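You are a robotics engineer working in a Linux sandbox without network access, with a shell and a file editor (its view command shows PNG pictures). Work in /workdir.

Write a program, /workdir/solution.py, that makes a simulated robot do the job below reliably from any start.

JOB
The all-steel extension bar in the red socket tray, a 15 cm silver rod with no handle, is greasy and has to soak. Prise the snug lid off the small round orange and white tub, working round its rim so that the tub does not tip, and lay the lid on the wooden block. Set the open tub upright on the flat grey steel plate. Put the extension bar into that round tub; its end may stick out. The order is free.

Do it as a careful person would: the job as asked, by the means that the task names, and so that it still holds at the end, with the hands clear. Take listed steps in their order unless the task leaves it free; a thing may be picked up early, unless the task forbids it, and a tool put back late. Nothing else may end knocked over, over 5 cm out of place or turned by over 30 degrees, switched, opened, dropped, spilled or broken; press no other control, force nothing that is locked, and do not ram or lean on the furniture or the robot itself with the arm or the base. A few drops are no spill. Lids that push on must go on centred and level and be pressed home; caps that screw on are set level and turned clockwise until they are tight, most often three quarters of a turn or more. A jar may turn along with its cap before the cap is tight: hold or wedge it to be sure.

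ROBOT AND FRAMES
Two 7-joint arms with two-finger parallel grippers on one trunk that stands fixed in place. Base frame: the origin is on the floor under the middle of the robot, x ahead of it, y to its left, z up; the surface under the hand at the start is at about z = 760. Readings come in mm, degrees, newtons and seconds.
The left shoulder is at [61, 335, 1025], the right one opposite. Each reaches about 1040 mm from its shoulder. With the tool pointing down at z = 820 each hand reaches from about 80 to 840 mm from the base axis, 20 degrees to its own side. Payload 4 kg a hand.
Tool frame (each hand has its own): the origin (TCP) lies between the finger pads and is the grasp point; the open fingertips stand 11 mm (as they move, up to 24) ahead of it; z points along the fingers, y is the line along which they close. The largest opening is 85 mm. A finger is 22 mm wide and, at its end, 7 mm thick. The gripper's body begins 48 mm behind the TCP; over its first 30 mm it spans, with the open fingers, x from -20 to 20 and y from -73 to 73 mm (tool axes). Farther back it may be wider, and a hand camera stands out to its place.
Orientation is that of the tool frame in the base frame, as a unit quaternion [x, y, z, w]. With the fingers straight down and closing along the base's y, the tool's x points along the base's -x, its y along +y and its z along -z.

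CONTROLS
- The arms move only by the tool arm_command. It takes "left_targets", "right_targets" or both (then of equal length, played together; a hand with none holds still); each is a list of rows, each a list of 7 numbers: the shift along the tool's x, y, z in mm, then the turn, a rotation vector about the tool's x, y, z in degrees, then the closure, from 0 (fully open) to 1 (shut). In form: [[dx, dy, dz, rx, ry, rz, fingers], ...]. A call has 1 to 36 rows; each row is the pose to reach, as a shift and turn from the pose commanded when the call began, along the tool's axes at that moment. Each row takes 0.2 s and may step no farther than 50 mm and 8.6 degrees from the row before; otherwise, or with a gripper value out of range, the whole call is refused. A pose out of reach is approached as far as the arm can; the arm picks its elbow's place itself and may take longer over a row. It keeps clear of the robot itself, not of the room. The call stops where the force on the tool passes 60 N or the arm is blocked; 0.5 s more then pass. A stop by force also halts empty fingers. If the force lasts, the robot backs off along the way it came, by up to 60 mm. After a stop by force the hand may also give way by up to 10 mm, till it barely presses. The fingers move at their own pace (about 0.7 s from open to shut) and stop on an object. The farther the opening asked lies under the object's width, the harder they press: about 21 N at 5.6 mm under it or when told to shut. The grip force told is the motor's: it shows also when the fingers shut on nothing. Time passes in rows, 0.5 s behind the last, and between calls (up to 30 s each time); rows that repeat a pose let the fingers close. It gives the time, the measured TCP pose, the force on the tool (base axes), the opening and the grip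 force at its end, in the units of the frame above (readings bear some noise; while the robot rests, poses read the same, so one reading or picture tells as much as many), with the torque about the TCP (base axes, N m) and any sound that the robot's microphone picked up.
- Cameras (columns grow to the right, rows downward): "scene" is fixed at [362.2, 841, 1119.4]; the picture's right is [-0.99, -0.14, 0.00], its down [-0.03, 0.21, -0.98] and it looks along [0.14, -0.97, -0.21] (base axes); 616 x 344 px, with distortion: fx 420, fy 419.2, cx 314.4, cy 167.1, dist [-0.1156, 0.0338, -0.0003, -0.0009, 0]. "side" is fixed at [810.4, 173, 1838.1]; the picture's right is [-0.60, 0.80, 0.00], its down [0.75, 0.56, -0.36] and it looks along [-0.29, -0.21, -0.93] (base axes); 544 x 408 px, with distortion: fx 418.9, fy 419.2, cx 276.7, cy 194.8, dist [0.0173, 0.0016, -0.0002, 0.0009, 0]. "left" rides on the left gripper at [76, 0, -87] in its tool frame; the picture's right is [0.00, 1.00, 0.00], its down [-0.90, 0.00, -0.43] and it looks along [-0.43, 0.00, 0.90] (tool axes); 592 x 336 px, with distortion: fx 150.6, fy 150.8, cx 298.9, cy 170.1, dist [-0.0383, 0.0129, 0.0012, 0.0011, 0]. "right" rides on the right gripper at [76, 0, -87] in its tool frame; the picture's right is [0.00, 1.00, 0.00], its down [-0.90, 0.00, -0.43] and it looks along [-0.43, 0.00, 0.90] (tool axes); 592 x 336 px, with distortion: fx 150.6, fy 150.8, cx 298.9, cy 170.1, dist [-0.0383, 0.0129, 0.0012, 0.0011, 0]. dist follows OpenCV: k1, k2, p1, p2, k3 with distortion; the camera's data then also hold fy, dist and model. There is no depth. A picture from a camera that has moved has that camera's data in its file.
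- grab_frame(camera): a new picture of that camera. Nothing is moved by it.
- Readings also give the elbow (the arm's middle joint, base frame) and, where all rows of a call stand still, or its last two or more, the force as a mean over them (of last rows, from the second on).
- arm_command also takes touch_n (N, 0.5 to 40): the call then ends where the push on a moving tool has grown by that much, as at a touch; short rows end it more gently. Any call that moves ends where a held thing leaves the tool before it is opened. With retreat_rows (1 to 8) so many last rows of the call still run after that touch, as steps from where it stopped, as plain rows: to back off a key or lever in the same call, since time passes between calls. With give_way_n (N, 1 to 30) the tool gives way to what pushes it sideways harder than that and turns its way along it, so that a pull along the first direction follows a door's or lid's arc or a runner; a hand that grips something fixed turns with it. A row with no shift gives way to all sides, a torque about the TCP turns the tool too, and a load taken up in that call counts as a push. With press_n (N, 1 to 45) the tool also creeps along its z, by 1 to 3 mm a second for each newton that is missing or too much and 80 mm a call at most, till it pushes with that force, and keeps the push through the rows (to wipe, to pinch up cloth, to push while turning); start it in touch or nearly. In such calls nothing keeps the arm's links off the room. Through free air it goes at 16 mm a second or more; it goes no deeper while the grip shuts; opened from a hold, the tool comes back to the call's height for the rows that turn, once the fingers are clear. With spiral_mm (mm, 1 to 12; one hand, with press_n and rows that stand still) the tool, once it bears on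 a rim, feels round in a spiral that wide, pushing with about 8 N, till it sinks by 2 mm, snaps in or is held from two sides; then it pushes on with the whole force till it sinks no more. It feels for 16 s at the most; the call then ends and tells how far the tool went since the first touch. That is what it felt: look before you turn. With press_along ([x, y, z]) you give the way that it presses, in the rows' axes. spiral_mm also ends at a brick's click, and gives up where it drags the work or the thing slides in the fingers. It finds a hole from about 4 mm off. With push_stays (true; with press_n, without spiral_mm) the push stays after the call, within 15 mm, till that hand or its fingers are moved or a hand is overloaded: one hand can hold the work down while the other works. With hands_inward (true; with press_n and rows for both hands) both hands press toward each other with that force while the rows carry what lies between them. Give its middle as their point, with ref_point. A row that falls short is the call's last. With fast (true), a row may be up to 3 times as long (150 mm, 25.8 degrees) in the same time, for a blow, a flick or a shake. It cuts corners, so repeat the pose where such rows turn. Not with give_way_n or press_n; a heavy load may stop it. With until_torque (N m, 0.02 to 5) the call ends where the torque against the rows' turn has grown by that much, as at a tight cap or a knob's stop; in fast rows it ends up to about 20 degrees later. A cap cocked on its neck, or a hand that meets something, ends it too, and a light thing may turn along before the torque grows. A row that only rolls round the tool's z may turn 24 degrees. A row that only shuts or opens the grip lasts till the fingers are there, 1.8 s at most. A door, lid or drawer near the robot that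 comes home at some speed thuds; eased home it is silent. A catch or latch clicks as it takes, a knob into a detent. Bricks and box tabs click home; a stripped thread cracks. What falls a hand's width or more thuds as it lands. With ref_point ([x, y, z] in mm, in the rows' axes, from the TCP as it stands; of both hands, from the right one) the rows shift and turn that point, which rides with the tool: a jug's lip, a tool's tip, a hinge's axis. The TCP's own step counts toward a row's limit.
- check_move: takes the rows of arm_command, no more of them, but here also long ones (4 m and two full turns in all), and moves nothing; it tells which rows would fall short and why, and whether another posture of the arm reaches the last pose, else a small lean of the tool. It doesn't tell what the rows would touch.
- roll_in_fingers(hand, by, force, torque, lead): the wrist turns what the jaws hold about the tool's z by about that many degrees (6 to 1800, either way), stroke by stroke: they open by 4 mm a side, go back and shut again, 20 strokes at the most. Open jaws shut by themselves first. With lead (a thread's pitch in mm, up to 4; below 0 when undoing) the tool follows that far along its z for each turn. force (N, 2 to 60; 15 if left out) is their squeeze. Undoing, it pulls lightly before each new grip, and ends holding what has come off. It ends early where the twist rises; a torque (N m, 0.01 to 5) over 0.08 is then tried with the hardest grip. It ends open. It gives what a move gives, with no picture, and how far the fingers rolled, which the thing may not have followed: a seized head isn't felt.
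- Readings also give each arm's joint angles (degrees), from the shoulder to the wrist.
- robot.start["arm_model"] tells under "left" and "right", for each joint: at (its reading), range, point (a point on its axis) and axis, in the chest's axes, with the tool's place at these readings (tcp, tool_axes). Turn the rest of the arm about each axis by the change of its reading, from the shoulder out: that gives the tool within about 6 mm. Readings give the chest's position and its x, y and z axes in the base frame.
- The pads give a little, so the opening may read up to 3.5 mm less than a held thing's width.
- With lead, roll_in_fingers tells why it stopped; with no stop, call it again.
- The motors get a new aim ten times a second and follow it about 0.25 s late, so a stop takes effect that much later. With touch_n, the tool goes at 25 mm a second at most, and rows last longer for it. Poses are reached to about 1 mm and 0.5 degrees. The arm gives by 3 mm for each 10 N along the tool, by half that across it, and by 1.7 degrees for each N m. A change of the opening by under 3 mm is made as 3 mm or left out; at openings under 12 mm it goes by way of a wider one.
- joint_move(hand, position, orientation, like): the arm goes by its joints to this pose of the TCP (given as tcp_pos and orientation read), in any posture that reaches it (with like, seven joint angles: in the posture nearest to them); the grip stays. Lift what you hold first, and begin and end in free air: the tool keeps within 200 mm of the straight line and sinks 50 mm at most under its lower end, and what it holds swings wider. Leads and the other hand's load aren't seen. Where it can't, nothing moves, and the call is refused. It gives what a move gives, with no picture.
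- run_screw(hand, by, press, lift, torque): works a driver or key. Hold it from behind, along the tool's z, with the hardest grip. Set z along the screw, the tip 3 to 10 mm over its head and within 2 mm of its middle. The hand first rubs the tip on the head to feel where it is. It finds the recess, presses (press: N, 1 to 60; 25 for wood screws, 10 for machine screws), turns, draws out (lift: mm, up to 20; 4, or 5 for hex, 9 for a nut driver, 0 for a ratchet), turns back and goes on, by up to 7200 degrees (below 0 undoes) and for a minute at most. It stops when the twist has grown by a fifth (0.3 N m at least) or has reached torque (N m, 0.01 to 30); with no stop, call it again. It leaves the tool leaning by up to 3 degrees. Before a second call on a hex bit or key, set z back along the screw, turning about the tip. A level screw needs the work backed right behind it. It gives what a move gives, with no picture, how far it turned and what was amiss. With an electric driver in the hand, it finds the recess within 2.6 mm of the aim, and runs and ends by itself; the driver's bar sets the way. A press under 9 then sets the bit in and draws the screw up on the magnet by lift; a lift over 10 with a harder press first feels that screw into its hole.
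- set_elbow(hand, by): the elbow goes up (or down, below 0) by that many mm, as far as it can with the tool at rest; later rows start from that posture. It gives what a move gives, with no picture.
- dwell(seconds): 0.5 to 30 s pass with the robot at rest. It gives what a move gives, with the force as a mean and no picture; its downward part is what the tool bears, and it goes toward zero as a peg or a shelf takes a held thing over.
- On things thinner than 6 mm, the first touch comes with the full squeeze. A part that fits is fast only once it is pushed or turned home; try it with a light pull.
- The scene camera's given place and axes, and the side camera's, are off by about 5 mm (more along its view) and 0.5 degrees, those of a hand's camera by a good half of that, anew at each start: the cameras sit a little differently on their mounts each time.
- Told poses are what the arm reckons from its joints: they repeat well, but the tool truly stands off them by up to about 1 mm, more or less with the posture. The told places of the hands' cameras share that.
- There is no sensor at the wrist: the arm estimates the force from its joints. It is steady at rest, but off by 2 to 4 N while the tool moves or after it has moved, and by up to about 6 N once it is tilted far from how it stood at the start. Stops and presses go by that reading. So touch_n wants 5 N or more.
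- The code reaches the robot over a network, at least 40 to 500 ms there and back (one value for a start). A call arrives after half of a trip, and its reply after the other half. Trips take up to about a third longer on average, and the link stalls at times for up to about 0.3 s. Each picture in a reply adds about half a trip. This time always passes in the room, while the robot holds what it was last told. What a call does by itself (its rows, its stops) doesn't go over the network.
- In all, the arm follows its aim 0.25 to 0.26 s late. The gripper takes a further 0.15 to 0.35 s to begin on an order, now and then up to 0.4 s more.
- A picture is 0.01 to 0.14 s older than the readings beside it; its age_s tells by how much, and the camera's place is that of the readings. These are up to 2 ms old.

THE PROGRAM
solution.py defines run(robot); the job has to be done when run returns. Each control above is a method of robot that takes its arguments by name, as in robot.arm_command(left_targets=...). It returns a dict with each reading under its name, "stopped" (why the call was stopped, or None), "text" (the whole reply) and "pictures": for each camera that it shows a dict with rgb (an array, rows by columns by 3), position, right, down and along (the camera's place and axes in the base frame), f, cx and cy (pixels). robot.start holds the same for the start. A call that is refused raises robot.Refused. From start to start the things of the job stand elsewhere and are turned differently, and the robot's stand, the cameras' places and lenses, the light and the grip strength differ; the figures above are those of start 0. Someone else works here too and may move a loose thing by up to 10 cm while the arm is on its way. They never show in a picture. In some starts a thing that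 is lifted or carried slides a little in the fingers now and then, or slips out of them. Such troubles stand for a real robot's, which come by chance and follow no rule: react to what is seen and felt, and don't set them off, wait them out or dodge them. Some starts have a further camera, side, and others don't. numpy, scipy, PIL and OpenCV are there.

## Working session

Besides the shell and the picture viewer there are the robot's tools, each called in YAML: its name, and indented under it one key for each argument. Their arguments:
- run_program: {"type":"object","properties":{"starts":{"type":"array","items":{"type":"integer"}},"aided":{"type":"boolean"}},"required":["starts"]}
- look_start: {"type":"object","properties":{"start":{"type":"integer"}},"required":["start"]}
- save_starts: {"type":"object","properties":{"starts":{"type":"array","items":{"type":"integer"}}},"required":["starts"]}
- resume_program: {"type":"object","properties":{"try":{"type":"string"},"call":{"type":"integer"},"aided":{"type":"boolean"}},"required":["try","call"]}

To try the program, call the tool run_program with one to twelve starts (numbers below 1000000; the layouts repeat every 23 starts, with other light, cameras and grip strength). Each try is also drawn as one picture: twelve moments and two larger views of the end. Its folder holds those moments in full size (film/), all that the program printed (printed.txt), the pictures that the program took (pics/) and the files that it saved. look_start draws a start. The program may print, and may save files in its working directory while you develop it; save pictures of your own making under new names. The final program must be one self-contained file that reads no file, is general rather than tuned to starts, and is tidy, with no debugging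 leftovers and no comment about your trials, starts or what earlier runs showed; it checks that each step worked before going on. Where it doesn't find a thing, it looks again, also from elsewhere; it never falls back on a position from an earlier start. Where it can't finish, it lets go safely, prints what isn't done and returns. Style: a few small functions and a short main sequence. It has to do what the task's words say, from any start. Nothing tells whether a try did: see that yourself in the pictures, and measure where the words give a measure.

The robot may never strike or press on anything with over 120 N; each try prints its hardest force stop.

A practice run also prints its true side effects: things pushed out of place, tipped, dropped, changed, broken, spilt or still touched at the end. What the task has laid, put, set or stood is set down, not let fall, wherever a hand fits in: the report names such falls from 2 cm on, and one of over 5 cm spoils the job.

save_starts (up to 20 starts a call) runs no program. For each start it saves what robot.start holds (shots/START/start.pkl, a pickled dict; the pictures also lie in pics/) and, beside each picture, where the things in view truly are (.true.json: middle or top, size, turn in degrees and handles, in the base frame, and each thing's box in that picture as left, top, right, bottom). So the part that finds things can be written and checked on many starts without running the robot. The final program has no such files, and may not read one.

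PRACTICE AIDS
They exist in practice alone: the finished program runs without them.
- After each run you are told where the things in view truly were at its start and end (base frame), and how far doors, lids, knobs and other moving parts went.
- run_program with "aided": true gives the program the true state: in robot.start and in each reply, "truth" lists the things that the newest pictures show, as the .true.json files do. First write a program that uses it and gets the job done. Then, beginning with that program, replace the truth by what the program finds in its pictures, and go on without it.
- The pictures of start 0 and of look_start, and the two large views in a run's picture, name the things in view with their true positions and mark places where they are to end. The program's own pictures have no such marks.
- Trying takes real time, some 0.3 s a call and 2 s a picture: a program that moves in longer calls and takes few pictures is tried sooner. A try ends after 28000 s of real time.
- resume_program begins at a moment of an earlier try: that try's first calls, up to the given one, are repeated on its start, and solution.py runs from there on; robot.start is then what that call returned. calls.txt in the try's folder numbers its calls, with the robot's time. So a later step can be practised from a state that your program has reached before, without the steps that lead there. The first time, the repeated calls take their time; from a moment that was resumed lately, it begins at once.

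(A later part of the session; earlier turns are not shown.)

```bash
cd /workdir && ls && wc -l src/*.py && cat src/a_geom.py src/b0.py
```

```text
dev
final.py
mk.sh
old
pics
runs
shots
solution.py
src
src_bak_028
src_bak_031
start0
v
   88 src/a_geom.py
  178 src/b0.py
  179 src/c_hand.py
  467 src/d_job.py
  912 total
"""Prise the lid off the tub, lay it on the block, set the tub on the plate, put the bar in the tub."""
from collections import namedtuple
from itertools import product

import cv2
import numpy as np
from scipy.spatial.transform import Rotation

# Lengths are in mm, angles in degrees, places in the base frame.
BENCH = 760.0
TUB_RADIUS, TUB_HEIGHT, PASTE_RADIUS, PASTE_DEPTH = 55.0, 89.0, 52.0, 31.0
LID_RADIUS, LID_HEIGHT, LID_SEAT, LABEL_RADIUS = 59.0, 10.0, 83.0, 41.0
BAR_LENGTH, BAR_WIDTH, BAR_RISE, TRAY_FLOOR = 150.0, 12.5, 8.0, 4.0
BLOCK, PLATE, TRAY, BIN = (160, 80, 60), (150, 100, 34), (480, 240, 48), (500, 340, 160)
WIDEST, AJAR, HALF_FINGER = 85.3, 30.0, 11.0
CAMERA = np.array([76.0, 0.0, -87.0])
PARK, PARK_JOINTS = (430.0, 500.0, 1140.0), [-24.0, 12.5, 0.0, 75.0, 0.0, 92.5, 114.0]
UP = np.array([0.0, 0.0, 1.0])

Thing = namedtuple("Thing", "score foot yaw")


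class Setback(Exception):
    """A step did not go as it should."""


def require(condition, complaint):
    if not condition:
        raise Setback(complaint)


def cheapest_first(costed):
    return [option for _, option in sorted(costed, key=lambda pair: pair[0])]


# ---------------------------------------------------------------- geometry

def heading(degrees):
    a = np.radians(degrees)
    return np.stack([np.cos(a), np.sin(a), np.zeros_like(a)], -1)


def bearing(vector):
    return np.degrees(np.arctan2(vector[1], vector[0]))


def wrap(degrees, period=360):
    return (degrees + period / 2) % period - period / 2


def at(point, z):
    return np.array([point[0], point[1], z], float)


def apart(a, b):
    return np.hypot(a[0] - b[0], a[1] - b[1])


def ramp(value, low, high):
    return np.clip((value - low) / (high - low), 0, 1)


def turn(vector):
    return Rotation.from_rotvec(vector, degrees=True).as_matrix()


def upright(camera_side, lean=0.0):
    """Tool axes for fingers down, the camera on the given side, the fingers swung that way by lean."""
    x = heading(camera_side)
    return np.column_stack([x, np.cross(-UP, x), -UP]) @ turn([0, lean, 0])


def sideways(side, pitch):
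    """Tool axes for a hand that comes from the given side, one finger above the other."""
    return upright(side - 90) @ turn([pitch - 90, 0, 0])


def fingertip(opening):
    """How far the fingertips stand ahead of the TCP."""
    return np.sqrt(57.15 ** 2 - (opening / 2 - 5.7) ** 2) - 32.7


def hand_balls(opening):
    """The hand and wrist as balls: x, y, z in the tool frame, and radius."""
    return [(0, 0, -110, 45), (0, 0, -170, 48), (0, 0, -240, 50), (0, 0, -310, 70),
            (*CAMERA, 26), (65, 0, -160, 40), (-50, 0, -110, 28)] + [
        (0, side * y, z, radius) for side in (-1, 1)
        for y, z, radius in ((44 + opening / 10, -62, 22), (opening / 2 + 12, -18, 16), (opening / 2 + 3, 14, 10))]


# ---------------------------------------------------------------- pictures

class View:
    """A hand camera's picture with the fingers blanked out.

    Its channels are log brightness, redness, yellowness, and how much greyer a narrow thing is than its ground.
    """

    def __init__(self, picture, hand):
        self.lens, self.tool, self.hand = picture, hand.axes, hand
        self.axes = np.column_stack([picture["right"], picture["down"], picture["along"]])
        red, green, blue = (np.log(picture["rgb"] + 12.0) - hand.cast).transpose(2, 0, 1)
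        ground = cv2.morphologyEx(cv2.GaussianBlur(red - green, (0, 0), 1), cv2.MORPH_CLOSE, np.ones((21, 21)))
        ground = np.minimum(ground, 0.45)
        steel = np.clip((ground - red + green) / np.maximum(0.8 * ground, 0.08), 0, 1)
        self.image = np.dstack([green, red - green, green - blue, steel]).astype(np.float32)
        gap, tip = hand.opening / 2, fingertip(hand.opening) + 2
        finger = [(x, y, z) for x in (-13, 14) for y, z in (
            (gap - 1, tip), (gap + 11, tip), (50 + gap * 0.7, -38), (70, -75), (gap, -50))]
        for part in (finger, np.multiply(finger, (1, -1, 1)), list(product((-30, 21), (-45, 45), (-47, -75)))):
            self.blank(hand.pos + np.array(part) @ self.tool.T)

    @property
    def pos(self):
        return self.lens["position"] + self.tool @ self.hand.mount

    def project(self, points):
        local = (points - self.pos) @ self.axes
        x, y = np.moveaxis(local[..., :2] / np.maximum(local[..., 2:], 1e-3), -1, 0).clip(-4, 4)
        k1, k2, p1, p2, k3 = self.lens["dist"]
        r2 = np.minimum(x * x + y * y, 6)
        gain = 1 + r2 * (k1 + r2 * (k2 + r2 * k3))
        return (self.lens["cx"] + self.lens["f"] * (x * gain + 2 * p1 * x * y + p2 * (r2 + 2 * x * x)),
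                self.lens["cy"] + self.lens["fy"] * (y * gain + p1 * (r2 + 2 * y * y) + 2 * p2 * x * y))

    def blank(self, corners):
        outline = cv2.convexHull(np.int32(np.column_stack(self.project(corners))))
        cv2.fillConvexPoly(self.image, outline, (np.nan,) * 4)

    def sample(self, points):
        """The channels at a table of points; nan where a point is out of sight."""
        u, v = np.float32(self.project(points))
        return cv2.remap(self.image, u, v, cv2.INTER_LINEAR, borderValue=(np.nan,) * 4).transpose(2, 0, 1)


def colour_cast(picture):
    logs = np.log(picture["rgb"].reshape(-1, 3) + 12.0)
    return np.median(logs[logs.min(1) >= np.median(logs.min(1))], axis=0)


def grid(count, cell):
    steps = np.arange(-count, count + 1) * cell
    return np.stack([*np.meshgrid(steps, steps), np.zeros((len(steps),) * 2)], -1)


def from_circle(points, radius):
    return np.hypot(points[..., 0], points[..., 1]) - radius


def from_box(points, size):
    return np.max(abs(points[..., :2]) - np.array(size[:2]) / 2, axis=-1)


def sunk(points, eye, depth):
    """Where the lines of sight through the points are at that depth under them."""
    return points + (points - eye) * depth / eye[2]


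def from_solid(points, eye, size):
    return np.min([from_box(sunk(points, eye, depth), size) for depth in np.linspace(0, size[2], 9)], axis=0)


# A pattern tells, for points on a thing's top plane, the shade to expect there and where it counts.

def lid_pattern(points, eye, cell):
    r = from_circle(points, 0)
    return ramp(r - LABEL_RADIUS, -cell, cell) * ramp(r - LID_RADIUS, cell, -cell), r < LID_RADIUS + 7


def tub_pattern(points, eye, cell):
    gap = np.maximum(from_circle(points, TUB_RADIUS - 2), from_circle(sunk(points, eye, PASTE_DEPTH), PASTE_RADIUS))
    return ramp(gap, cell, -cell), gap < 14


def plate_pattern(points, eye, cell):
    gap = from_solid(points, eye, PLATE)
    return 0.7 * ramp(gap, -cell, cell) + ramp(from_circle(points, 0), 42, 22), gap < 16


def bar_pattern(points, eye, cell):
    """Narrower than the bar, whose flanks mirror the tray."""
    return ramp(from_box(points, (BAR_LENGTH, 9)), cell, -cell), from_box(points, (BAR_LENGTH + 50, 20)) < 0


def box_pattern(size):
    def pattern(points, eye, cell):
        gap = from_solid(points, eye, size)
        return ramp(gap, cell, -cell), gap < size[1] / 8 + 10
    return pattern


def orange(light, red, yellow, steel):
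    return np.clip(np.minimum(2 * yellow, red + yellow), -0.1, 0.6)


def wooden(light, red, yellow, steel):
    return np.clip(yellow - 2 * np.maximum(red - 0.3 - 0.1 * yellow, 0), -0.05, 0.25) * 2


def rusty(light, red, yellow, steel):
    return np.clip(red, 0, 0.2) * 4


def steely(light, red, yellow, steel):
    return steel / 2


def reddish(light, red, yellow, steel):
    return np.clip(red - yellow, 0.15, 0.4) * 2


def bluish(light, red, yellow, steel):
    return np.clip(-red - yellow, 0, 0.15) * 4


# floors: the heights over the bench on which the thing may stand; enough: the fit that counts as found.
Kind = namedtuple("Kind", "pattern shade size floors cell turns enough")
KINDS = {
    "lid": Kind(lid_pattern, orange, (118, 118, LID_HEIGHT), (LID_SEAT, BLOCK[2], 0), 4, 1, 0.55),
    "tub": Kind(tub_pattern, orange, (110, 110, TUB_HEIGHT), (0, PLATE[2]), 5, 1, 0.7),
    "bar": Kind(bar_pattern, steely, (BAR_LENGTH, BAR_WIDTH, BAR_RISE), (TRAY_FLOOR, TRAY[2] - 8), 3, 60, 0.58),
    "block": Kind(box_pattern(BLOCK), wooden, BLOCK, (0,), 6, 12, 0.55),
    "plate": Kind(plate_pattern, rusty, PLATE, (0,), 6, 12, 0.45),
    "tray": Kind(box_pattern(TRAY), reddish, TRAY, (0,), 12, 18, 0.5),
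    "bin": Kind(box_pattern(BIN), bluish, BIN, (0,), 14, 18, 0.4)}


def correlate(shade, model, window):
    """How well the model fits the shade at each place, and what share of its window is in sight there."""
    seen, shade, window = np.float32(np.isfinite(shade)), np.nan_to_num(shade), window / window.sum()
    share, s, ss, m, mm, sm = (
        cv2.matchTemplate(np.float32(image), np.float32(window * model ** power), cv2.TM_CCORR)
        for image, power in ((seen, 0), (shade, 0), (shade ** 2, 0), (seen, 1), (seen, 2), (shade, 1)))
    n = np.maximum(share, 1e-3)
    return (sm - s * m / n) / np.sqrt((abs(ss - s * s / n) + 0.004 * n) * (abs(mm - m * m / n) + 0.002)), share


def scan(views, kind, foot, reach, yaw, cell):
    """Where, within reach of a place, a thing turned by yaw fits the views best."""
    top, axes = foot + UP * kind.size[2], turn(UP * yaw)
    span, rim = int(reach // cell), int((0.65 * kind.size[0] + kind.size[2] * (kind.turns > 1)) // cell)
    fits, weights, places = 0, 0, grid(span, cell)
    for view in views:
        shade = kind.shade(*view.sample(top + grid(span + rim, cell) @ axes.T))
        fit, share = correlate(shade, *kind.pattern(grid(rim, cell), (view.pos - top) @ axes, cell))
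        fits, weights = fits + fit * ramp(share, 0.25, 0.8), weights + ramp(share, 0.25, 0.8)
    score = np.where(from_circle(places, reach) <= 0, fits / np.maximum(weights, 0.5 + weights / 2), -1)
    near = from_circle(places - places.reshape(-1, 3)[score.argmax()], 3 * cell) < 0
    peak = np.maximum(score - score.max() + 0.01, 0) * near
    return Thing(score.max(), foot + axes @ np.tensordot(peak, places, 2) / peak.sum(), yaw)


def best(things):
    return max(things, key=lambda thing: thing.score)


def locate(views, name, around, reach=130, floors=None):
    """A rough search for a thing, then finer ones."""
    kind = KINDS[name]
    step = 180 / kind.turns
    found = best(scan(views, kind, at(around, BENCH + floor), reach, step * k, kind.cell)
                 for floor in floors or kind.floors for k in range(kind.turns))
    for shrink in (2, 4):
        yaws = found.yaw + step / shrink ** 2 * np.arange(-2, 3) if kind.turns > 1 else [0]
        found = best([scan(views, kind, found.foot, 10 * kind.cell / shrink, yaw, kind.cell / shrink) for yaw in yaws])
    return found
```

```bash
cd /workdir && cat src/c_hand.py && sed -n 1,260p src/d_job.py
```

```text
# ---------------------------------------------------------------- the hands

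# What a hand carries: its name, its shape as balls in the tool frame, and the pose it was taken from.
Load = namedtuple("Load", "name balls source")


class Hand:
    """One arm with its gripper and camera, moved by poses (place, axes) in the base frame."""

    def __init__(self, robot, name, things):
        self.robot, self.name, self.things, self.reply = robot, name, things, robot.start
        self.side = 1 if name == "left" else -1
        self.shoulder = np.array([61.0, 335.0 * self.side, 1025.0])
        model = robot.start["arm_model"][name]
        self.roll_sense = np.sign(np.dot(model["axis"][6], model["tool_axes"][2]))
        self.cast, self.mount = colour_cast(robot.start["pictures"][name]), np.zeros(3)
        self.aim, self.asked, self.heard = (self.pos, self.axes), self.opening, ""
        self.load = None

    pos = property(lambda self: np.array(self.reply[self.name + "_tcp_pos"]))
    axes = property(lambda self: Rotation.from_quat(self.reply[self.name + "_orientation"]).as_matrix())
    opening = property(lambda self: self.reply[self.name + "_opening"])
    joints = property(lambda self: self.reply[self.name + "_joint angles"])
    holding = property(lambda self: self.asked == 0 and self.opening > 2.5)

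    def rows(self, poses, step, swing):
        """Steps through the poses; a pose may add the opening to reach there."""
        rows, (here, axes), opening = [], self.aim, self.asked
        for there, goal, *wanted in poses:
            spin = Rotation.from_matrix(axes.T @ goal).as_rotvec(degrees=True)
            count = int(max(np.linalg.norm(there - here) / step, np.linalg.norm(spin) / swing)) + 1
            wanted = wanted[0] if wanted else opening
            rows += [(here + (there - here) * share, axes @ turn(spin * share), opening + (wanted - opening) * share)
                     for share in np.arange(1, count + 1) / count]
            here, axes, opening = there, goal, wanted
        return rows

    def targets(self, rows):
        (origin, base), last, targets = self.aim, np.zeros(3), []
        for pos, axes, opening in rows:
            spin = Rotation.from_matrix(base.T @ axes).as_rotvec(degrees=True)
            around = spin * (1 - 360 / max(np.linalg.norm(spin), 1e-6))
            last = min(spin, around, key=lambda vector: np.linalg.norm(vector - last))
            targets.append(np.r_[base.T @ (pos - origin), last, np.clip(1 - opening / WIDEST, 0, 1)].tolist())
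        return {self.name + "_targets": targets}

    def stretch(self, pos, axes):
        """The distance from the shoulder to the wrist."""
        return np.linalg.norm(pos - 310 * axes[:, 2] - self.shoulder)

    def strain(self, pos, axes):
        """A cost that grows as the arm nears its full length."""
        return 2 * max(self.stretch(pos, axes) - 670, 0)

    def reaches(self, poses):
        rows = self.rows(poses, 300, 31)
        return (len(rows) <= 36 and all(240 < self.stretch(pos, axes) < 740 for pos, axes, _ in rows)
                and "short" not in self.robot.check_move(**self.targets(rows))["text"])

    def clearance(self, pos, axes, ignore=()):
        """The smallest gap between the hand with its load and the bench or the things on it."""
        balls = np.array(hand_balls(self.asked) + (self.load.balls if self.load else []))
        centres = pos + balls[:, :3] @ axes.T
        gaps = [centres[:, 2] - BENCH]
        for name in self.things.keys() - {"bar", self.load and self.load.name, *ignore}:
            thing, size = self.things[name], KINDS[name].size
            local = (centres - thing.foot) @ turn(UP * thing.yaw)
            beside = from_circle(local, size[0] / 2) if KINDS[name].turns == 1 else from_box(local, size)
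            gaps.append(np.hypot(np.maximum(beside, 0), np.maximum(local[:, 2] - size[2], 0)))
        return np.min(np.array(gaps) - balls[:, 3])

    def follow(self, poses, step=35, swing=7.5, strict=True, **options):
        """Move through the poses and tell whether the move ran to its end; if strict, it has to."""
        rows = self.rows(poses, step, swing)
        for part in np.array_split(np.arange(len(rows)), len(rows) // (21 if step > 20 else 36) + 1):
            self.reply = self.robot.arm_command(**self.targets([rows[i] for i in part]), **options)
            pos, axes, self.asked = rows[part[-1]]
            askew = np.degrees(Rotation.from_matrix(axes.T @ self.axes).magnitude())
            arrived = not self.reply["stopped"] and np.linalg.norm(self.pos - pos) < 8 and askew < 5
            self.aim = (pos, axes) if arrived and self.load else (self.pos, self.axes)
            self.heard += str(self.reply.get("heard") or "")
            if not arrived:
                break
        if strict:
            require(arrived, f"the {self.name} hand was stopped ({self.reply['stopped'] or 'out of reach'})")
            require(self.holding or not self.load, f"the {self.name} hand lost what it held")
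        return arrived

    def go(self, pos, step=35, **options):
        return self.follow([(pos, self.aim[1])], step, **options)

    def grip(self, opening):
        self.asked = opening
        self.reply = self.robot.arm_command(**{self.name + "_targets": [[0] * 6 + [1 - opening / WIDEST]]})

    def take(self, name, balls):
        """Count on a thing in the shut fingers."""
        require(self.holding, f"the {name} was missed")
        self.load = Load(name, balls, self.aim)

    def release(self, opening):
        self.grip(opening)
        self.aim, self.load = (self.pos, self.axes), None

    def route(self, pos, axes, then=()):
        """The lowest clear way to a pose from which the poses in then are in reach; None if there is none."""
        here, now = self.aim
        x, y, z, w = Rotation.from_matrix(now.T @ axes).as_quat()
        roll = wrap(2 * np.degrees(np.arctan2(z, w)))
        tilt = Rotation.from_matrix(axes @ turn([0, 0, -roll]) @ now.T).as_rotvec(degrees=True)
        for way in sorted((roll, roll - np.copysign(360, roll)),
                          key=lambda way: abs(way) + 2 * abs(self.joints[6] + self.roll_sense * way)):
            for height in min(here[2], pos[2]) + np.arange(0, 301, 15) if abs(way) < 330 else []:
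                start, end = at(here, max(here[2], height)), at(pos, max(pos[2], height))
                poses = [(start + (end - start) * s, turn(tilt * s) @ now @ turn([0, 0, way * s]))
                         for s in np.linspace(0, 1, 25)]
                if all(self.clearance(*pose) > (15 if self.load else 30) for pose in poses):
                    poses = poses[::4 if abs(way) > 120 else 12] + [(pos, axes)]
                    if self.reaches(poses + list(then)):
                        return poses
                    break
        return None

    def travel(self, options, what):
        """Go to the first option in reach, each (place, axes, poses to follow, label), and return its label."""
        options = [option for option in options if 240 < self.stretch(*option[:2]) < 740]
        if abs(self.joints[0]) > 120 and not self.load:
            self.park()
        for parked in (False, True):
            for pos, axes, then, label in options if parked or self.load else options[:4]:
                poses = self.route(pos, axes, then)
                if poses:
                    self.follow(poses, 25 if self.load else 35)
                    return label
            require(not parked and not self.load, f"the {self.name} hand cannot reach {what}")
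            self.park()

    def slanted(self, camera_side, lean, target):
        """Tool axes for fingers down but swung away from the shoulder, for a longer reach."""
        return turn(heading(bearing(target - self.shoulder) - 90) * lean) @ upright(camera_side)

    def look(self):
        return View(self.robot.grab_frame(camera=self.name)["pictures"][self.name], self)

    def look_at(self, target, distance, sides=(180, 135, 225, 90, 270), aside=0):
        """A picture of a place from above, the camera on one of the given sides of the hand."""
        poses = (self.slanted(side, lean, target) for lean in (0, 12, 24, 36) for side in sides)
        self.travel(((target - axes @ (CAMERA + [0, aside, distance]), axes, (), None) for axes in poses),
                    "a place to look from")
        return self.look()

    def park(self):
        """Rise and go aside, into a posture far from all joint limits."""
        home = np.multiply(PARK, (1, self.side, 1))
        if np.linalg.norm(self.pos - home) > 10:
            inward = (home - self.pos) * [0.25, 0.25, 0]
            self.follow([(at(self.pos, max(self.pos[2], BENCH + 150)), self.axes),
                         (at(self.pos + inward, max(self.pos[2], BENCH + 290)), self.axes)], strict=False)
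            self.reply = self.robot.joint_move(
                hand=self.name, position=home.tolist(), like=PARK_JOINTS,
                orientation=Rotation.from_matrix(upright(180 + 90 * self.side)).as_quat().tolist())
            self.aim = self.pos, self.axes

    def let_go(self):
        """Set down what is held where it came from, and draw the hand back."""
        if self.load and self.holding:
            pos, axes = self.load.source
            self.follow(self.route(pos + UP * 30, axes) or [self.aim], 20, strict=False)
            self.go(at(self.aim[0], pos[2]), 5, strict=False, touch_n=14)
        elif self.load:
            lost = self.things[self.load.name]
            middle = self.pos + self.axes @ np.mean(self.load.balls, axis=0)[:3]
            self.things[self.load.name] = lost._replace(foot=at(middle, lost.foot[2]))
        if self.load:
            self.release(AJAR)
        if self.clearance(*self.aim) < 30:
            self.go(self.pos - self.axes[:, 2] * 50, 10, strict=False)


# ---------------------------------------------------------------- finding things

OUTLOOKS = ((330, 200, 30), (420, 120, 5), (480, 330, 20))


def overview(hands, outlook):
    """Pictures of the bench from both hands, held high."""
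    x, y, lean = outlook
    for hand in hands:
        if not hand.load:
            axes = upright(180, -lean)
            hand.travel([(np.array([x, y * hand.side, BENCH + 470]) - axes @ CAMERA, axes, (), None)], "an outlook")
    return [hand.look() for hand in hands]


def note(things, name, thing):
    """Keep a find if it fits well enough, and tell whether it does."""
    if thing.score >= KINDS[name].enough:
        things[name] = thing
    return thing.score >= KINDS[name].enough


def over(place, things, name, margin=0):
    """Whether a place is over the named thing, by a margin."""
    return from_box((place - things[name].foot) @ turn(UP * things[name].yaw), KINDS[name].size) < -margin


def search(views, name, things):
    if name == "bar":
        return best(locate(views, name, things[near].foot, TRAY[0] / 2) for near in ("tray", "plate"))
    return locate(views, name, (1000 if name == "bin" else 600, 0), 600)


def survey(*hands):
    """Find what stands on the bench, from more outlooks if need be; doubtful finds get a close look later."""
    things, finds = hands[0].things, {}
    things.clear()
    views = [View(hand.robot.start["pictures"][hand.name], hand) for hand in hands]
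    for outlook in OUTLOOKS:
        views += overview(hands, outlook)
        for name in ("lid", "block", "plate", "tray", "bin"):
            if name not in things:
                finds[name] = search(views, name, things)
                note(things, name, finds[name])
        if len(things) == len(finds):
            break
    things.update({name: finds[name] for name in ("lid", "block", "plate", "tray")})
    things["tub"] = finds["lid"]._replace(foot=at(finds["lid"].foot, BENCH))
    things["bar"] = locate(views, "bar", things["tray"].foot, TRAY[0] / 2, [TRAY_FLOOR])
    return True


def seek(hand, hands, name, distance=230):
    """A close look at a thing; if it is not where it was, a search of the bench."""
    things = hand.things
    guess = things.get(name)
    for outlook in (*OUTLOOKS, None):
        for _ in range(3 if guess else 0):
            view = hand.look_at(guess.foot + UP * KINDS[name].size[2], distance)
            floors = [PLATE[2] * over(guess.foot, things, "plate")] if name == "tub" else None
            found = locate([view], name, guess.foot, floors=floors)
            if note(things, name, found) and apart(found.foot, guess.foot) < 30:
                return found
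            if found.score < KINDS[name].enough * 0.7:
                break
            guess = found
        require(outlook, f"the {name} is not to be found")
        guess = search(overview(hands, outlook), name, things)


def stayed(view, name, things, tolerance):
    """Whether a thing is still where it was; if it shows elsewhere, that is noted."""
    known = things[name]
    for reach in (25, 130):
        found = locate([view], name, known.foot, reach, [known.foot[2] - BENCH])
        turned = abs(wrap(found.yaw - known.yaw, 180))
        if found.score >= KINDS[name].enough * 0.8 and apart(found.foot, known.foot) < tolerance and turned < 8:
            return True
    note(things, name, found)
    return False


def calibrate(left, right):
    """Fix the lid's middle and both cameras' true places from views of the lid with the hands turned."""
    things, views = left.things, []
    top = things["lid"].foot + UP * LID_HEIGHT
    for hand, plan in ((right, ((160, 0), (130, 90))), (left, ((180, 0), (240, -90), (300, 0), (0, 0)))):
        (left if hand is right else right).park()
        views += [hand.look_at(top, 170, (side, side - 20, side + 20), aside) for side, aside in plan]
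    finds = [locate([view], "lid", top, floors=[things["lid"].foot[2] - BENCH]) for view in views]
    rows, values = [np.eye(8)[2:] * 0.12], [np.r_[left.mount, right.mount] * -0.12]
    for view, found in zip(views, finds):
        ray = found.foot + UP * LID_HEIGHT - view.pos
        shift = (np.eye(3) - np.outer(ray, UP) / ray[2])[:2] @ view.tool
        rows.append(np.hstack([np.eye(2), -shift * (view.hand is left), -shift * (view.hand is right)]))
        values.append(found.foot[:2])
    rows, values = np.vstack(rows), np.concatenate(values)
    answer = np.linalg.lstsq(rows, values, rcond=None)[0]
    require(min(found.score for found in finds) > 0.5 and abs(rows @ answer - values).max() < 4,
            "the lid did not stay put while it was measured")
    left.mount, right.mount = left.mount + answer[2:5], right.mount + answer[5:]
    things["lid"] = things["lid"]._replace(foot=at(answer, things["lid"].foot[2]))
    things["tub"] = things["lid"]._replace(foot=at(answer, BENCH))


# ---------------------------------------------------------------- the lid

PRISE_PITCH, LAY_PITCH, LAY_OPENING = 18.0, 42.0, 40.0
LID_IN_HAND = np.array([0.0, -2.0, 51.0])


def rim_pose(tub, side, around, radius, rise):
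    """The pose with the lower fingertip's nearest corner at a place by the lid's lower edge."""
    axes, tip = sideways(side, PRISE_PITCH), tub + heading(side + around) * radius + UP * (LID_SEAT + rise)
    return tip - axes @ [HALF_FINGER * np.sign(around), -AJAR / 2, fingertip(AJAR)], axes


def free_places(left, tub, side):
    """The places round the rim where the hand has room."""
    return [around for around in range(-70, 71, 10) if all(
        left.clearance(*pose, ignore=("lid", "tub")) > 6 and 260 < left.stretch(*pose) < 725
        for pose in (rim_pose(tub, side, around, radius, -7) for radius in (55, 75)))]


def flank(left, right, tub):
    """Bring the left hand beside the lid, and stand the right fingers behind it as a backstop."""
    left.grip(AJAR)
    room = {side: free_places(left, tub, side) for side in range(20, 200, 10)}
    sides = cheapest_first((abs(side - 85) - 7 * len(room[side]), side) for side in room if 0 in room[side])
    side = left.travel(((*rim_pose(tub, side, 0, 85, -7),
                         [rim_pose(tub, side, 0, 55, -7), rim_pose(tub, side, 0, 27, 55)], side) for side in sides),
                       "the lid's edge")
    right.grip(0)
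    stop, back = tub - heading(side) * (LID_RADIUS + 12) + UP * (LID_SEAT + 5), -heading(side) * 10
    poses = [(stop - axes[:, 2] * 10, axes) for axes in (right.slanted(side + 90, lean, stop) for lean in (0, 12, 24))]
    pos, axes = right.travel(((pos + back + UP * 50, axes, [(pos, axes)], (pos, axes)) for pos, axes in poses),
                             "behind the lid")
    require(stayed(right.look(), "lid", right.things, 9), "the tub has moved")
    if right.go(pos + back, 5, strict=False, touch_n=8):
        right.go(pos, 5)
    return side


def prise(left, right, tub, side):
    """Lift the lid's edge a little at place after place round the rim, till it pops."""
    def skirting(start, end):
        return [rim_pose(tub, side, around, 70, -7) for around in np.linspace(start, end, 2 + abs(end - start) // 18)]

    room = free_places(left, tub, side)
    ends = [next((end for end in ends if left.reaches(skirting(0, end))), 0) for ends in (room, room[::-1])]
    places = list(np.linspace(*ends, max(3, 1 + (ends[1] - ends[0]) // 30)).astype(int))
    here = 0
    for reach, rise in ((55.5, 2), (54.5, 4), (53.5, 6)):
        for around in places:
            left.follow(skirting(here, around), 20)
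            left.follow([rim_pose(tub, side, around, reach, height) for height in (-7, rise)], 3)
            left.follow([rim_pose(tub, side, around, radius, -7) for radius in (reach, 70)], 5)
            here = around
        if "pop" in left.heard:
            break
        places.reverse()
    left.follow(skirting(here, 0), 20)
    require(stayed(right.look(), "lid", right.things, 12), "the tub has moved")
    require("pop" in left.heard, "the lid has not come loose")


def pinch_lid(left, right, tub, side):
    """Raise the loose lid's edge, slide the finger under it, pinch it and lift it off."""
    left.follow([rim_pose(tub, side, 0, *place) for place in ((54, -7), (54, 15), (50, 18), (27, 22))], 2.5)
    axes = left.axes
    left.follow([(left.pos - axes[:, 1] * 10, axes, 10)], 2)
    left.grip(0)
    left.take("lid", [(*LID_IN_HAND + 45 * heading(around)[[0, 2, 1]], 14) for around in range(0, 360, 30)])
    right.go(right.pos - heading(side) * 25, 10)
    right.park()
    left.follow([(left.pos - heading(side) * 4 + UP * rise, axes) for rise in (3, 30)], 4)


def shortfall(block, side):
    """How far short of its place the lid's far edge must touch down to be well on the block."""
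    room = np.min(np.array(BLOCK[:2]) / 2 / np.maximum(abs(heading(side - block.yaw)[:2]), 0.1))
    return max(LID_RADIUS + 12 - room, 0)


def lid_slide(view):
    """How far the lid has slid out of the pinch, by where its rim crosses a line beside the fingers."""
    line = np.array([[(-40, y, z) for z in range(10, 39)] for y in (-2, 0, 2)])
    shade = np.nan_to_num(orange(*view.sample(view.hand.pos + line @ view.tool.T))).max(0)
    return np.argmax(shade > 0.3)


def lay_poses(block, side, slide=0):
    """Poses that swing the lid down about its far edge: first pinched, then on the lower finger, which draws out."""
    axes, out, short = sideways(side, LAY_PITCH), heading(side), shortfall(block, side)
    hinge, depth = block.foot + UP * BLOCK[2] - out * (LID_RADIUS - 6 - short), LID_IN_HAND[2] - LID_RADIUS + slide

    def swung(tilt, opening):
        edge = hinge + 2 * LID_RADIUS * (out * np.cos(np.radians(tilt)) + UP * np.sin(np.radians(tilt)))
        return edge - axes @ [0, -opening / 2, depth]

    last_rise = (fingertip(LAY_OPENING) - depth) * np.sin(np.radians(LAY_PITCH)) + 7.7
    pinched = [(swung(LAY_PITCH + more, LID_HEIGHT), axes) for more in (20, 11, 2)]
    path = [swung(tilt, LAY_OPENING) for tilt in np.linspace(LAY_PITCH + 2, np.degrees(last_rise / 2 / LID_RADIUS), 4)]
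    path += [path[-1] - out * short, path[-1] + out * (48 - short)]
    return pinched + [(pos, axes, LAY_OPENING) for pos in path]


def lay_lid(left, right):
    """Carry the lid to the block, make sure that the block is there, and lay the lid on it."""
    things = left.things
    for outlook in OUTLOOKS:
        block = things["block"]
        sides = cheapest_first((abs(side - 130) + 5 * shortfall(block, side), side) for side in range(0, 260, 10))
        ways = {side: lay_poses(block, side) for side in sides}
        side = left.travel(((way[0][0] + UP * 8, way[0][1], way, side) for side, way in ways.items()
                            if min(left.clearance(*pose[:2], ignore=["block"]) for pose in way) > 6), "the block")
        view = left.look()
        if stayed(view, "block", things, 8):
            way = lay_poses(block, side, lid_slide(view))
            left.follow(way[:3], 4, strict=False)
            require(left.holding, "the lid slipped away")
            if stayed(left.look(), "block", things, 8):
                left.load, things["lid"] = None, Thing(1, block.foot + UP * BLOCK[2], 0)
                return left.follow(way[3:], 4)
        elif things["block"] is block:
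            note(things, "block", search(overview((left, right), outlook), "block", things))
            right.park()
    raise Setback("the block is not where it was")


def lid_to_block(left, right):
    """One go at the lid; true if it lies on the block."""
    hands, things = (left, right), left.things
    right.park()
    lid = seek(left, hands, "lid", 200)
    if lid.foot[2] == BENCH + BLOCK[2]:
        return over(lid.foot, things, "block", 10)
    require(lid.foot[2] > BENCH, "the lid lies on the bench")
    calibrate(left, right)
    seek(left, hands, "block")
    tub = things["tub"].foot
    side = flank(left, right, tub)
    prise(left, right, tub, side)
    pinch_lid(left, right, tub, side)
    lay_lid(left, right)
    return False


# ---------------------------------------------------------------- the tub

def grip_wall(left, tub, plate):
    """Take the tub by its wall, the camera free to see the plate; returns the TCP's place from the tub's foot."""
    left.grip(AJAR)
    options, onward = [], bearing(plate - tub)
    for side, corner in product(range(0, 360, 30), (90, -90)):
        hold, axes = heading(side + corner) * (TUB_RADIUS - 2.5) + UP * (TUB_HEIGHT - 4), upright(side)
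        ends = [(foot + hold + UP * rise, axes) for foot, rise in ((tub, 0), (tub, 60), (plate, 45), (plate, 0))]
        if min(left.clearance(*pose, ignore=["tub"]) for pose in ends) > 10:
```

```bash
cd /workdir && sed -n 261,700p src/d_job.py; cat dev/harness.py; cat mk.sh; cat dev/sum.sh dev/l1.sh
```

```text
            strain = max(left.strain(*pose) for pose in ends)
            cost = abs(wrap(side + corner / 3 - onward)) + abs(wrap(side - 230)) + strain
            options.append((cost, (tub + hold + UP * 45, axes, ends, hold)))
    hold = left.travel(cheapest_first(options), "the tub")
    require(stayed(left.look(), "tub", left.things, 7), "the tub has moved")
    require(left.go(tub + hold, 8, strict=False, touch_n=10), "the fingers met the tub's rim")
    require(stayed(left.look(), "tub", left.things, 9), "the tub has moved")
    left.grip(0)
    left.take("tub", [(*left.axes.T @ (heading(around) * 40 - hold - UP * 5), 10) for around in range(0, 360, 45)])
    left.go(tub + hold + UP * 20, 3)
    return hold


def plate_past_tub(left, hold):
    """Where the plate shows beside the tub in the hand."""
    view = left.look()
    view.blank(np.array([left.pos - hold + heading(around) * (TUB_RADIUS + 4) + UP * z
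                         for around in range(0, 360, 20) for z in (0, TUB_HEIGHT)]))
    return locate([view], "plate", left.things["plate"].foot)


def carry_tub(left, hold, foot, gap):
    """Carry the tub low till a gap is left to a place, turning it if need be; returns the hold as it then is."""
    back, options = heading(bearing(left.pos - hold - foot)) * gap, []
    for by in range(-90, 91, 30):
        turned, axes = turn(UP * by) @ hold, turn(UP * by) @ left.aim[1]
        options.append((abs(by) + left.strain(foot + turned, axes),
                        (foot + turned + back + UP * 45, axes, [(foot + turned, axes)] * (not gap), turned)))
    return left.travel(cheapest_first(options), "the plate")


def set_tub(left, hold):
    """Bring the tub over the plate, with a look before and a look there, and set it down."""
    things = left.things
    for gap in (130, 0, 0, 0):
        foot = things["plate"].foot + UP * PLATE[2]
        gap = min(gap, apart(left.pos - hold, foot))
        hold = carry_tub(left, hold, foot, gap)
        plate = plate_past_tub(left, hold)
        require(plate.score > 0.45 or gap < 130, "the plate is out of sight")
        if plate.score > 0.58 and apart(plate.foot, foot) > 10:
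            things["plate"] = plate
        elif not gap:
            break
    seat = foot + hold * [0.97, 0.97, 1]
    touched = not left.go(seat - UP, 2, strict=False, touch_n=14)
    require(left.holding and left.pos[2] < seat[2] + 28, "the tub did not come down on the plate")
    require(touched or left.reply["left_contact_force"][2] > -5, "the plate does not bear the tub")
    left.release(AJAR)
    things["tub"] = Thing(1, foot, 0)
    left.go(left.pos + UP * 60, 10)


def tub_to_plate(left, right):
    """One go at the tub; true if it stands on the plate."""
    hands, things = (left, right), left.things
    right.park()
    tub = seek(left, hands, "tub", 180)
    if tub.foot[2] > BENCH and apart(tub.foot, things["plate"].foot) < 15:
        return True
    if tub.foot[2] == BENCH:
        seek(left, hands, "plate")
    set_tub(left, grip_wall(left, tub.foot, things["plate"].foot + UP * PLATE[2]))
    return False


# ---------------------------------------------------------------- the bar

SWINGS = 118  # a bar with a longer tail than this may swing down in the fingers


def fix_bar(right, guess):
    """A view from above, and the bar's middle and direction; a second view tells if it lies raised or aslant."""
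    inward = guess.yaw if heading(guess.yaw) @ (right.shoulder - guess.foot) > 0 else guess.yaw + 180
    beside, above = (right.look_at(guess.foot, 220, (inward, inward + 20), aside) for aside in (80, 0))
    other, bar = (locate([view], "bar", guess.foot) for view in (beside, above))
    require(note(right.things, "bar", bar), "the bar is out of sight")
    ray = bar.foot + UP * BAR_RISE - above.pos
    plane = np.cross(other.foot + UP * BAR_RISE - beside.pos, heading(other.yaw))
    middle = above.pos + ray * (plane @ (beside.pos - above.pos)) / (plane @ ray)
    along = np.cross(plane, np.cross(ray, heading(bar.yaw)))
    if other.score < 0.5 or not 24 < middle[2] - BENCH < 75:
        level = BENCH + BAR_RISE + TRAY_FLOOR * over(bar.foot, right.things, "tray")
        middle, along = above.pos + ray * (level - above.pos[2]) / ray[2], heading(bar.yaw)
    return above, middle, along * np.sign(along @ heading(inward)) / np.linalg.norm(along)


def clutter(view, tray, place, yaw):
    """How much of the tray's rim, and of what stands in the tray, is where the fingers would come down."""
    patch = np.array([[(x, side * y, 0) for x in range(-16, 17, 2)] for side in (-1, 1) for y in range(11, 29, 2)])
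    points = at(place, BENCH + TRAY[2] - 2) + patch @ turn(UP * yaw).T
    outside = from_box((points - tray.foot) @ turn(UP * tray.yaw), TRAY)
    not_red = np.nan_to_num(ramp(view.sample(points)[1], 0.3, 0.15), nan=0.03)
    return np.mean(np.where(outside < -8, not_red, outside < 8))


def grip_options(right, view, middle, inward):
    """Ways to grip the bar near its middle where nothing stands beside it, the best first."""
    options = []
    for sense, offset, lean in product((1, -1), range(2, 63, 4), (0, 10, 20)):
        along = sense * inward
        axes, held = upright(bearing(along), -sense * lean), middle + along * offset
        floor = BENCH + TRAY_FLOOR * over(held, right.things, "tray")
        tip = at(held, max(held[2] - 22, floor + 1.5 + HALF_FINGER * np.sin(np.radians(lean))))
        pos = tip - axes[:, 2] * fingertip(BAR_WIDTH)
        cost = (400 * clutter(view, right.things["tray"], held + inward * lean / 2, bearing(along))
                + abs(offset - 18) / 2 + lean / 2 + 8 * (sense < 0) - 60 * along[2])
        if right.clearance(pos + UP * 20, axes, ignore=["tray"]) > 8:
            lift = UP * (220 if BAR_LENGTH / 2 + offset > SWINGS else 90)
            options.append((cost, (pos + UP * 65, axes, [(pos, axes), (pos + lift, axes)], (pos, held, along))))
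    return cheapest_first(options)


def tail_length(view, held, along):
    """How far the gripped bar reaches away from the camera, by what shows of it before and behind the fingers."""
    reach = np.arange(12, BAR_LENGTH, 2)
    _, red, _, steel = view.sample(held + np.array([reach, -reach])[..., None] * along)
    head, tail = (reach[np.argmax(np.cumsum(np.nan_to_num(sign, nan=0.01)))] for sign in (steel[0] - 0.4, 0.3 - red[1]))
    return min(BAR_LENGTH - head, tail + 5)


def pick_bar(right, guess):
    """Pick the bar up; returns where it is held and its direction, in the tool frame, and its longer part's length."""
    right.grip(28)
    pos, held, along = right.travel(grip_options(right, *fix_bar(right, guess)), "the bar")
    require(right.go(pos, 8, strict=False, touch_n=10) or right.pos[2] < pos[2] + 4, "the fingers met something")
    right.grip(0)
    length = tail_length(right.look(), held, along)
    held, along = right.axes.T @ (held - pos) * [1, 0, 1], right.axes.T @ along
    balls = [(*held - along * (length - reach), 10) for reach in range(5, int(BAR_LENGTH), 20)]
    swung_down = [(*held + UP * reach, 10) for reach in range(20, int(length) + 5, 20) if length > SWINGS]
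    right.take("bar", balls + swung_down)
    require(8 < right.opening < 20 and length > 62, "the bar is not well in the fingers")
    right.go(pos + UP * 70, 10)
    return held, along, length


def dip_bar(right, held, along, length):
    """Stand the bar's end on the tub's floor and let go; so steeply that it would also fit if it hung straight down."""
    for _ in range(3):
        tub = right.things["tub"].foot
        view = right.look_at(tub + UP * TUB_HEIGHT, max(170, 2 * length - 20), (135, 120, 150, 180, 90))
        if stayed(view, "tub", right.things, 5):
            break
    else:
        raise Setback("the tub is not where it was")
    options, pitch = [], np.degrees(np.arccos(57 / max(length, 93)) + np.arcsin(along[2]))
    for side in (120, 135, 105, 150, 90, 165, 180, 75, 60):
        axes = upright(side, pitch)
        pos = tub - heading(side) * 22 + UP * 9 - axes @ (held - along * length)
        if right.clearance(pos + UP * 20, axes, ignore=["tub"]) > 10:
            options.append((pos + UP * 105, axes, [(pos, axes), (pos - axes[:, 2] * 70, axes)], pos))
    pos = right.travel(options, "into the tub")
    right.go(pos - UP * 20, 5, strict=False, touch_n=6)
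    require(right.holding and right.pos[2] < pos[2] + 45, "the bar did not go down into the tub")
    right.release(26)
    right.go(right.pos - right.axes[:, 2] * 70, 10)


def bar_shows(view, tub):
    """Whether something narrow hides a piece of the paste along the tub's wall."""
    rings = heading(np.arange(0.0, 360, 3)) * np.arange(36, 47, 2)[:, None, None]
    ring = view.sample(tub + UP * (TUB_HEIGHT - PASTE_DEPTH) + rings)[:3].mean(1)
    return np.nanmax(abs(ring - (np.roll(ring, 8, 1) + np.roll(ring, -8, 1)) / 2).sum(0)) > 0.85


def bar_to_tub(left, right):
    """One go at the bar; true if it is in the tub."""
    hands = (left, right)
    left.park()
    tub = seek(right, hands, "tub", 180)
    if bar_shows(right.look(), tub.foot):
        return True
    dip_bar(right, *pick_bar(right, seek(right, hands, "bar")))
    return False


# ---------------------------------------------------------------- the job

def withdraw(*hands):
    for hand in hands:
        hand.park()
    return True


def persist(step, hands, goes=8):
    """Repeat a step, each time with free hands, till it sees its work done."""
    for _ in range(goes):
        try:
            for hand in hands:
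                hand.let_go()
            if step(*hands):
                return True
        except (Setback, hands[0].robot.Refused) as trouble:
            print("Setback:", trouble)
    return False


def run(robot):
    things = {}
    hands = Hand(robot, "left", things), Hand(robot, "right", things)
    steps = [(survey, "find the things"), (lid_to_block, "lay the lid on the block"),
             (tub_to_plate, "set the tub on the plate"), (bar_to_tub, "put the bar into the tub")]
    while steps and persist(steps[0][0], hands):
        steps.pop(0)
    persist(withdraw, hands)
    print("Not done: " + ", ".join(goal for _, goal in steps) if steps else "Done.")


# ================= development harness
import pickle, builtins, sys, traceback
_T={}; _LOG=[]; _L=[]; _R=[None]; _last={}; _time=[0]
_N={'lid':'lid','tub':'hand cleaner tub','block':'oak bench block','plate':'surface plate','bar':'extension bar'}
def _say(s): _L.append(s)
def print(*a): _say('\n!! '+' '.join(map(str,a))+(' %s'%_J if 'reach' in str(a) else '')); builtins.print(*(str(x)[:60] for x in a))
_J={}
def _note(rep):
    for h in('left','right'):
        if h+'_joint angles' in rep: _J[h]=[int(q) for q in rep[h+'_joint angles']]
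    for t in rep.get('truth',[]) or []:
        _T[t['name']]=t
        if t['name'] in _N.values():
            v=[int(x) for x in t['centre']]+[t['tilt']]; k=t['name']
            if k in _last and max(abs(a-b) for a,b in zip(v,_last[k]))>2: _say('{%s %d,%d,%d t%d}'%(k.split()[-1],*v)); _last[k]=v
            _last.setdefault(k,v)
class _Robot:
    def __init__(s,r): s._r=r; s.start=r.start; s.Refused=r.Refused; s.n=0; s.checks=0
    def __getattr__(s,k):
        f=getattr(s._r,k)
        def g(**kw):
            rep=f(**kw); s.n+=1
            if k=='check_move':
                s.checks+=1
                if 'short' in rep['text']: _X.append('%d %s %s'%(s.n,_J.get(list(kw)[0][:-8]),rep['text'][:200]))
            else: _note(rep); _time[0]=rep.get('time_s',_time[0])
            if k=='joint_move': _X.append('%d park %s %s'%(s.n,kw['hand'],_J[kw['hand']]))
            if rep.get('stopped'): _say('[stop#%d %s]'%(s.n,str(rep['stopped'])[:60]))
            if rep.get('heard'): _say('[heard %s]'%rep['heard'])
            return rep
        return g
_X=[]
_vi=View.__init__
def _init(s,p,h):
    _vi(s,p,h); s.k=len(_LOG)
    _LOG.append(dict(pic=p,name=h.name,pos=h.pos,axes=h.axes,opening=h.opening,cast=h.cast,mount=h.mount.copy(),T=dict(_T),tag='/'.join(f.name for f in traceback.extract_stack()[-5:-1] if f.name not in('look','w','<listcomp>','persist','_run')),call=_R[0].n))
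View.__init__=_init
_loc=locate
def locate(views,name,*a,**k):
    f=_loc(views,name,*a,**k); e=''
    t=_T.get(_N.get(name,'extension bar'))
    if t:
        c=at(t['centre'],0)
        if name=='tray': c=c+20*heading(t['yaw'])
        if name=='bin': c=c+30*heading(t['yaw'])+350*heading(t['yaw']-90)
        e='%d,%d'%tuple(np.round(f.foot-c)[:2])
    else: e='@%d,%d'%tuple(f.foot[:2])
    _say('%s%d:%.2f(%s%s)'%(name,views[-1].k,f.score,e,'^%d'%(f.foot[2]-BENCH) if name in('lid','tub') else ''))
    return f
def _wrap(n):
    f=globals()[n]
    def w(*a,**k):
        _say('\n<%s #%d %ds>'%(n,_R[0].n,_time[0])); r=f(*a,**k)
        if n=='calibrate' and 'lid' in _T: _say('cal err %s L%s R%s'%((a[0].things['lid'].foot-_T['lid']['centre'])[:2].round(1),a[0].mount.round(1),a[1].mount.round(1)))
        if n=='flank': _say('side %d %s room%s'%(r,_J['left'],free_places(a[0],a[2],r)[::len(free_places(a[0],a[2],r))-1 or 1]))
        if n in('pinch_lid','grip_wall','pick_bar'): _say('op %.1f %s'%(a[0].opening,_J[a[0].name]))
        return r
    globals()[n]=w
for _n in 'calibrate flank prise pinch_lid lay_lid tub_to_plate grip_wall set_tub bar_to_tub pick_bar dip_bar'.split(): _wrap(_n)
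_run=run
def run(robot):
    _note(robot.start); r=_R[0]=_Robot(robot)
    try: _run(r)
    finally:
        _say('calls %d checks %d'%(r.n,r.checks))
        pickle.dump(_LOG,open('log2.pkl','wb')); open('lines.txt','w').write(' '.join(_L)+'\n'); open('short.txt','w').write('\n'.join(_X)+'\n')
_oh=tail_length
def tail_length(*a):
    r=_oh(*a); _say('tail%d'%r); return r
_ls=lid_slide
def lid_slide(v):
    r=_ls(v); t=_T.get('lid')
    _say('slide %d'%r+(' true %d'%((np.array(t['centre'])-v.hand.pos)@v.tool[:,2]-51) if t else '')); return r
_fo=Hand.follow
def _follow(s,poses,*a,**k):
    try: ok=False; ok=_fo(s,poses,*a,**k); return ok
    finally:
        if not ok and not s.reply.get('stopped'): _say('[short#%d %s %s]'%(_R[0].n,(s.pos-poses[-1][0]).round(),s.reply['text'][:100].replace('\n',' ')))
Hand.follow=_follow
_fb=fix_bar
def fix_bar(*a):
    v,m,al=r=_fb(*a); t=_T.get('extension bar')
    _say('fix z%d s%d'%(m[2],np.degrees(np.arcsin(al[2])))+(' err%s'%((m-t['centre'])@turn(UP*bearing(al))).round().astype(int) if t else '')); return r
_go=grip_options
def grip_options(right,view,m,al):
    r=_go(right,view,m,al); _say('opts%d best%d'%(len(r),(r[0][3][1]-m)@al if r else 0)); return r
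_ls2=np.linalg.lstsq
def _lstsq(a,b,**k):
    r=_ls2(a,b,**k); _say('res%.1f'%abs(a@r[0]-b).max()); return r
np.linalg.lstsq=_lstsq
#!/bin/bash
cd /workdir; cat src/a_geom.py src/b0.py src/c_hand.py src/d_job.py > final.py
if [ "$1" = final ]; then cp final.py solution.py; else cat final.py dev/harness.py > solution.py; fi
python -c "import solution" && wc -l final.py
#!/bin/bash
# sum.sh RUN : setbacks and odd events per start
for d in /workdir/runs/$(printf %03d $1)_*; do echo -n "${d##*_start}: "; grep -oE '^!! [^{<]*|slide [0-9]{2}|best-?[3-9][0-9]|\[short#[0-9]+ \[[^]]*\]|\[heard [a-oq-z][^]]*\]|tail([0-7][0-9] |1[0-9][0-9])' $d/lines.txt | sed -E 's/!! (Setback: )?//; s/the (left|right) hand was stopped \(stopped in row ([0-9]+) \([a-z]* hand\): /\1 r\2 /; s/; the commanded.*//; s/ (lid|tub|bar|plate|block)[0-9]+:.*//; s/the held thing left the tool/slip/' | cut -c1-70 | tr '\n' '|'; echo; done
#!/bin/bash
# l1.sh RUN START [from-pattern] [maxchars]
d=/workdir/runs/$(printf %03d $1)_start$2; sed -n "/${3:-.}/,\$p" $d/lines.txt | tr '\n' ' ' | sed 's/  */ /g; s/0\.\([0-9][0-9]\)(/\1(/g; s/stopped in row \([0-9]*\) ([a-z]* hand):/r\1/g; s/; the commanded pose is now the measured one//g' | head -c ${4:-1600}; echo
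```

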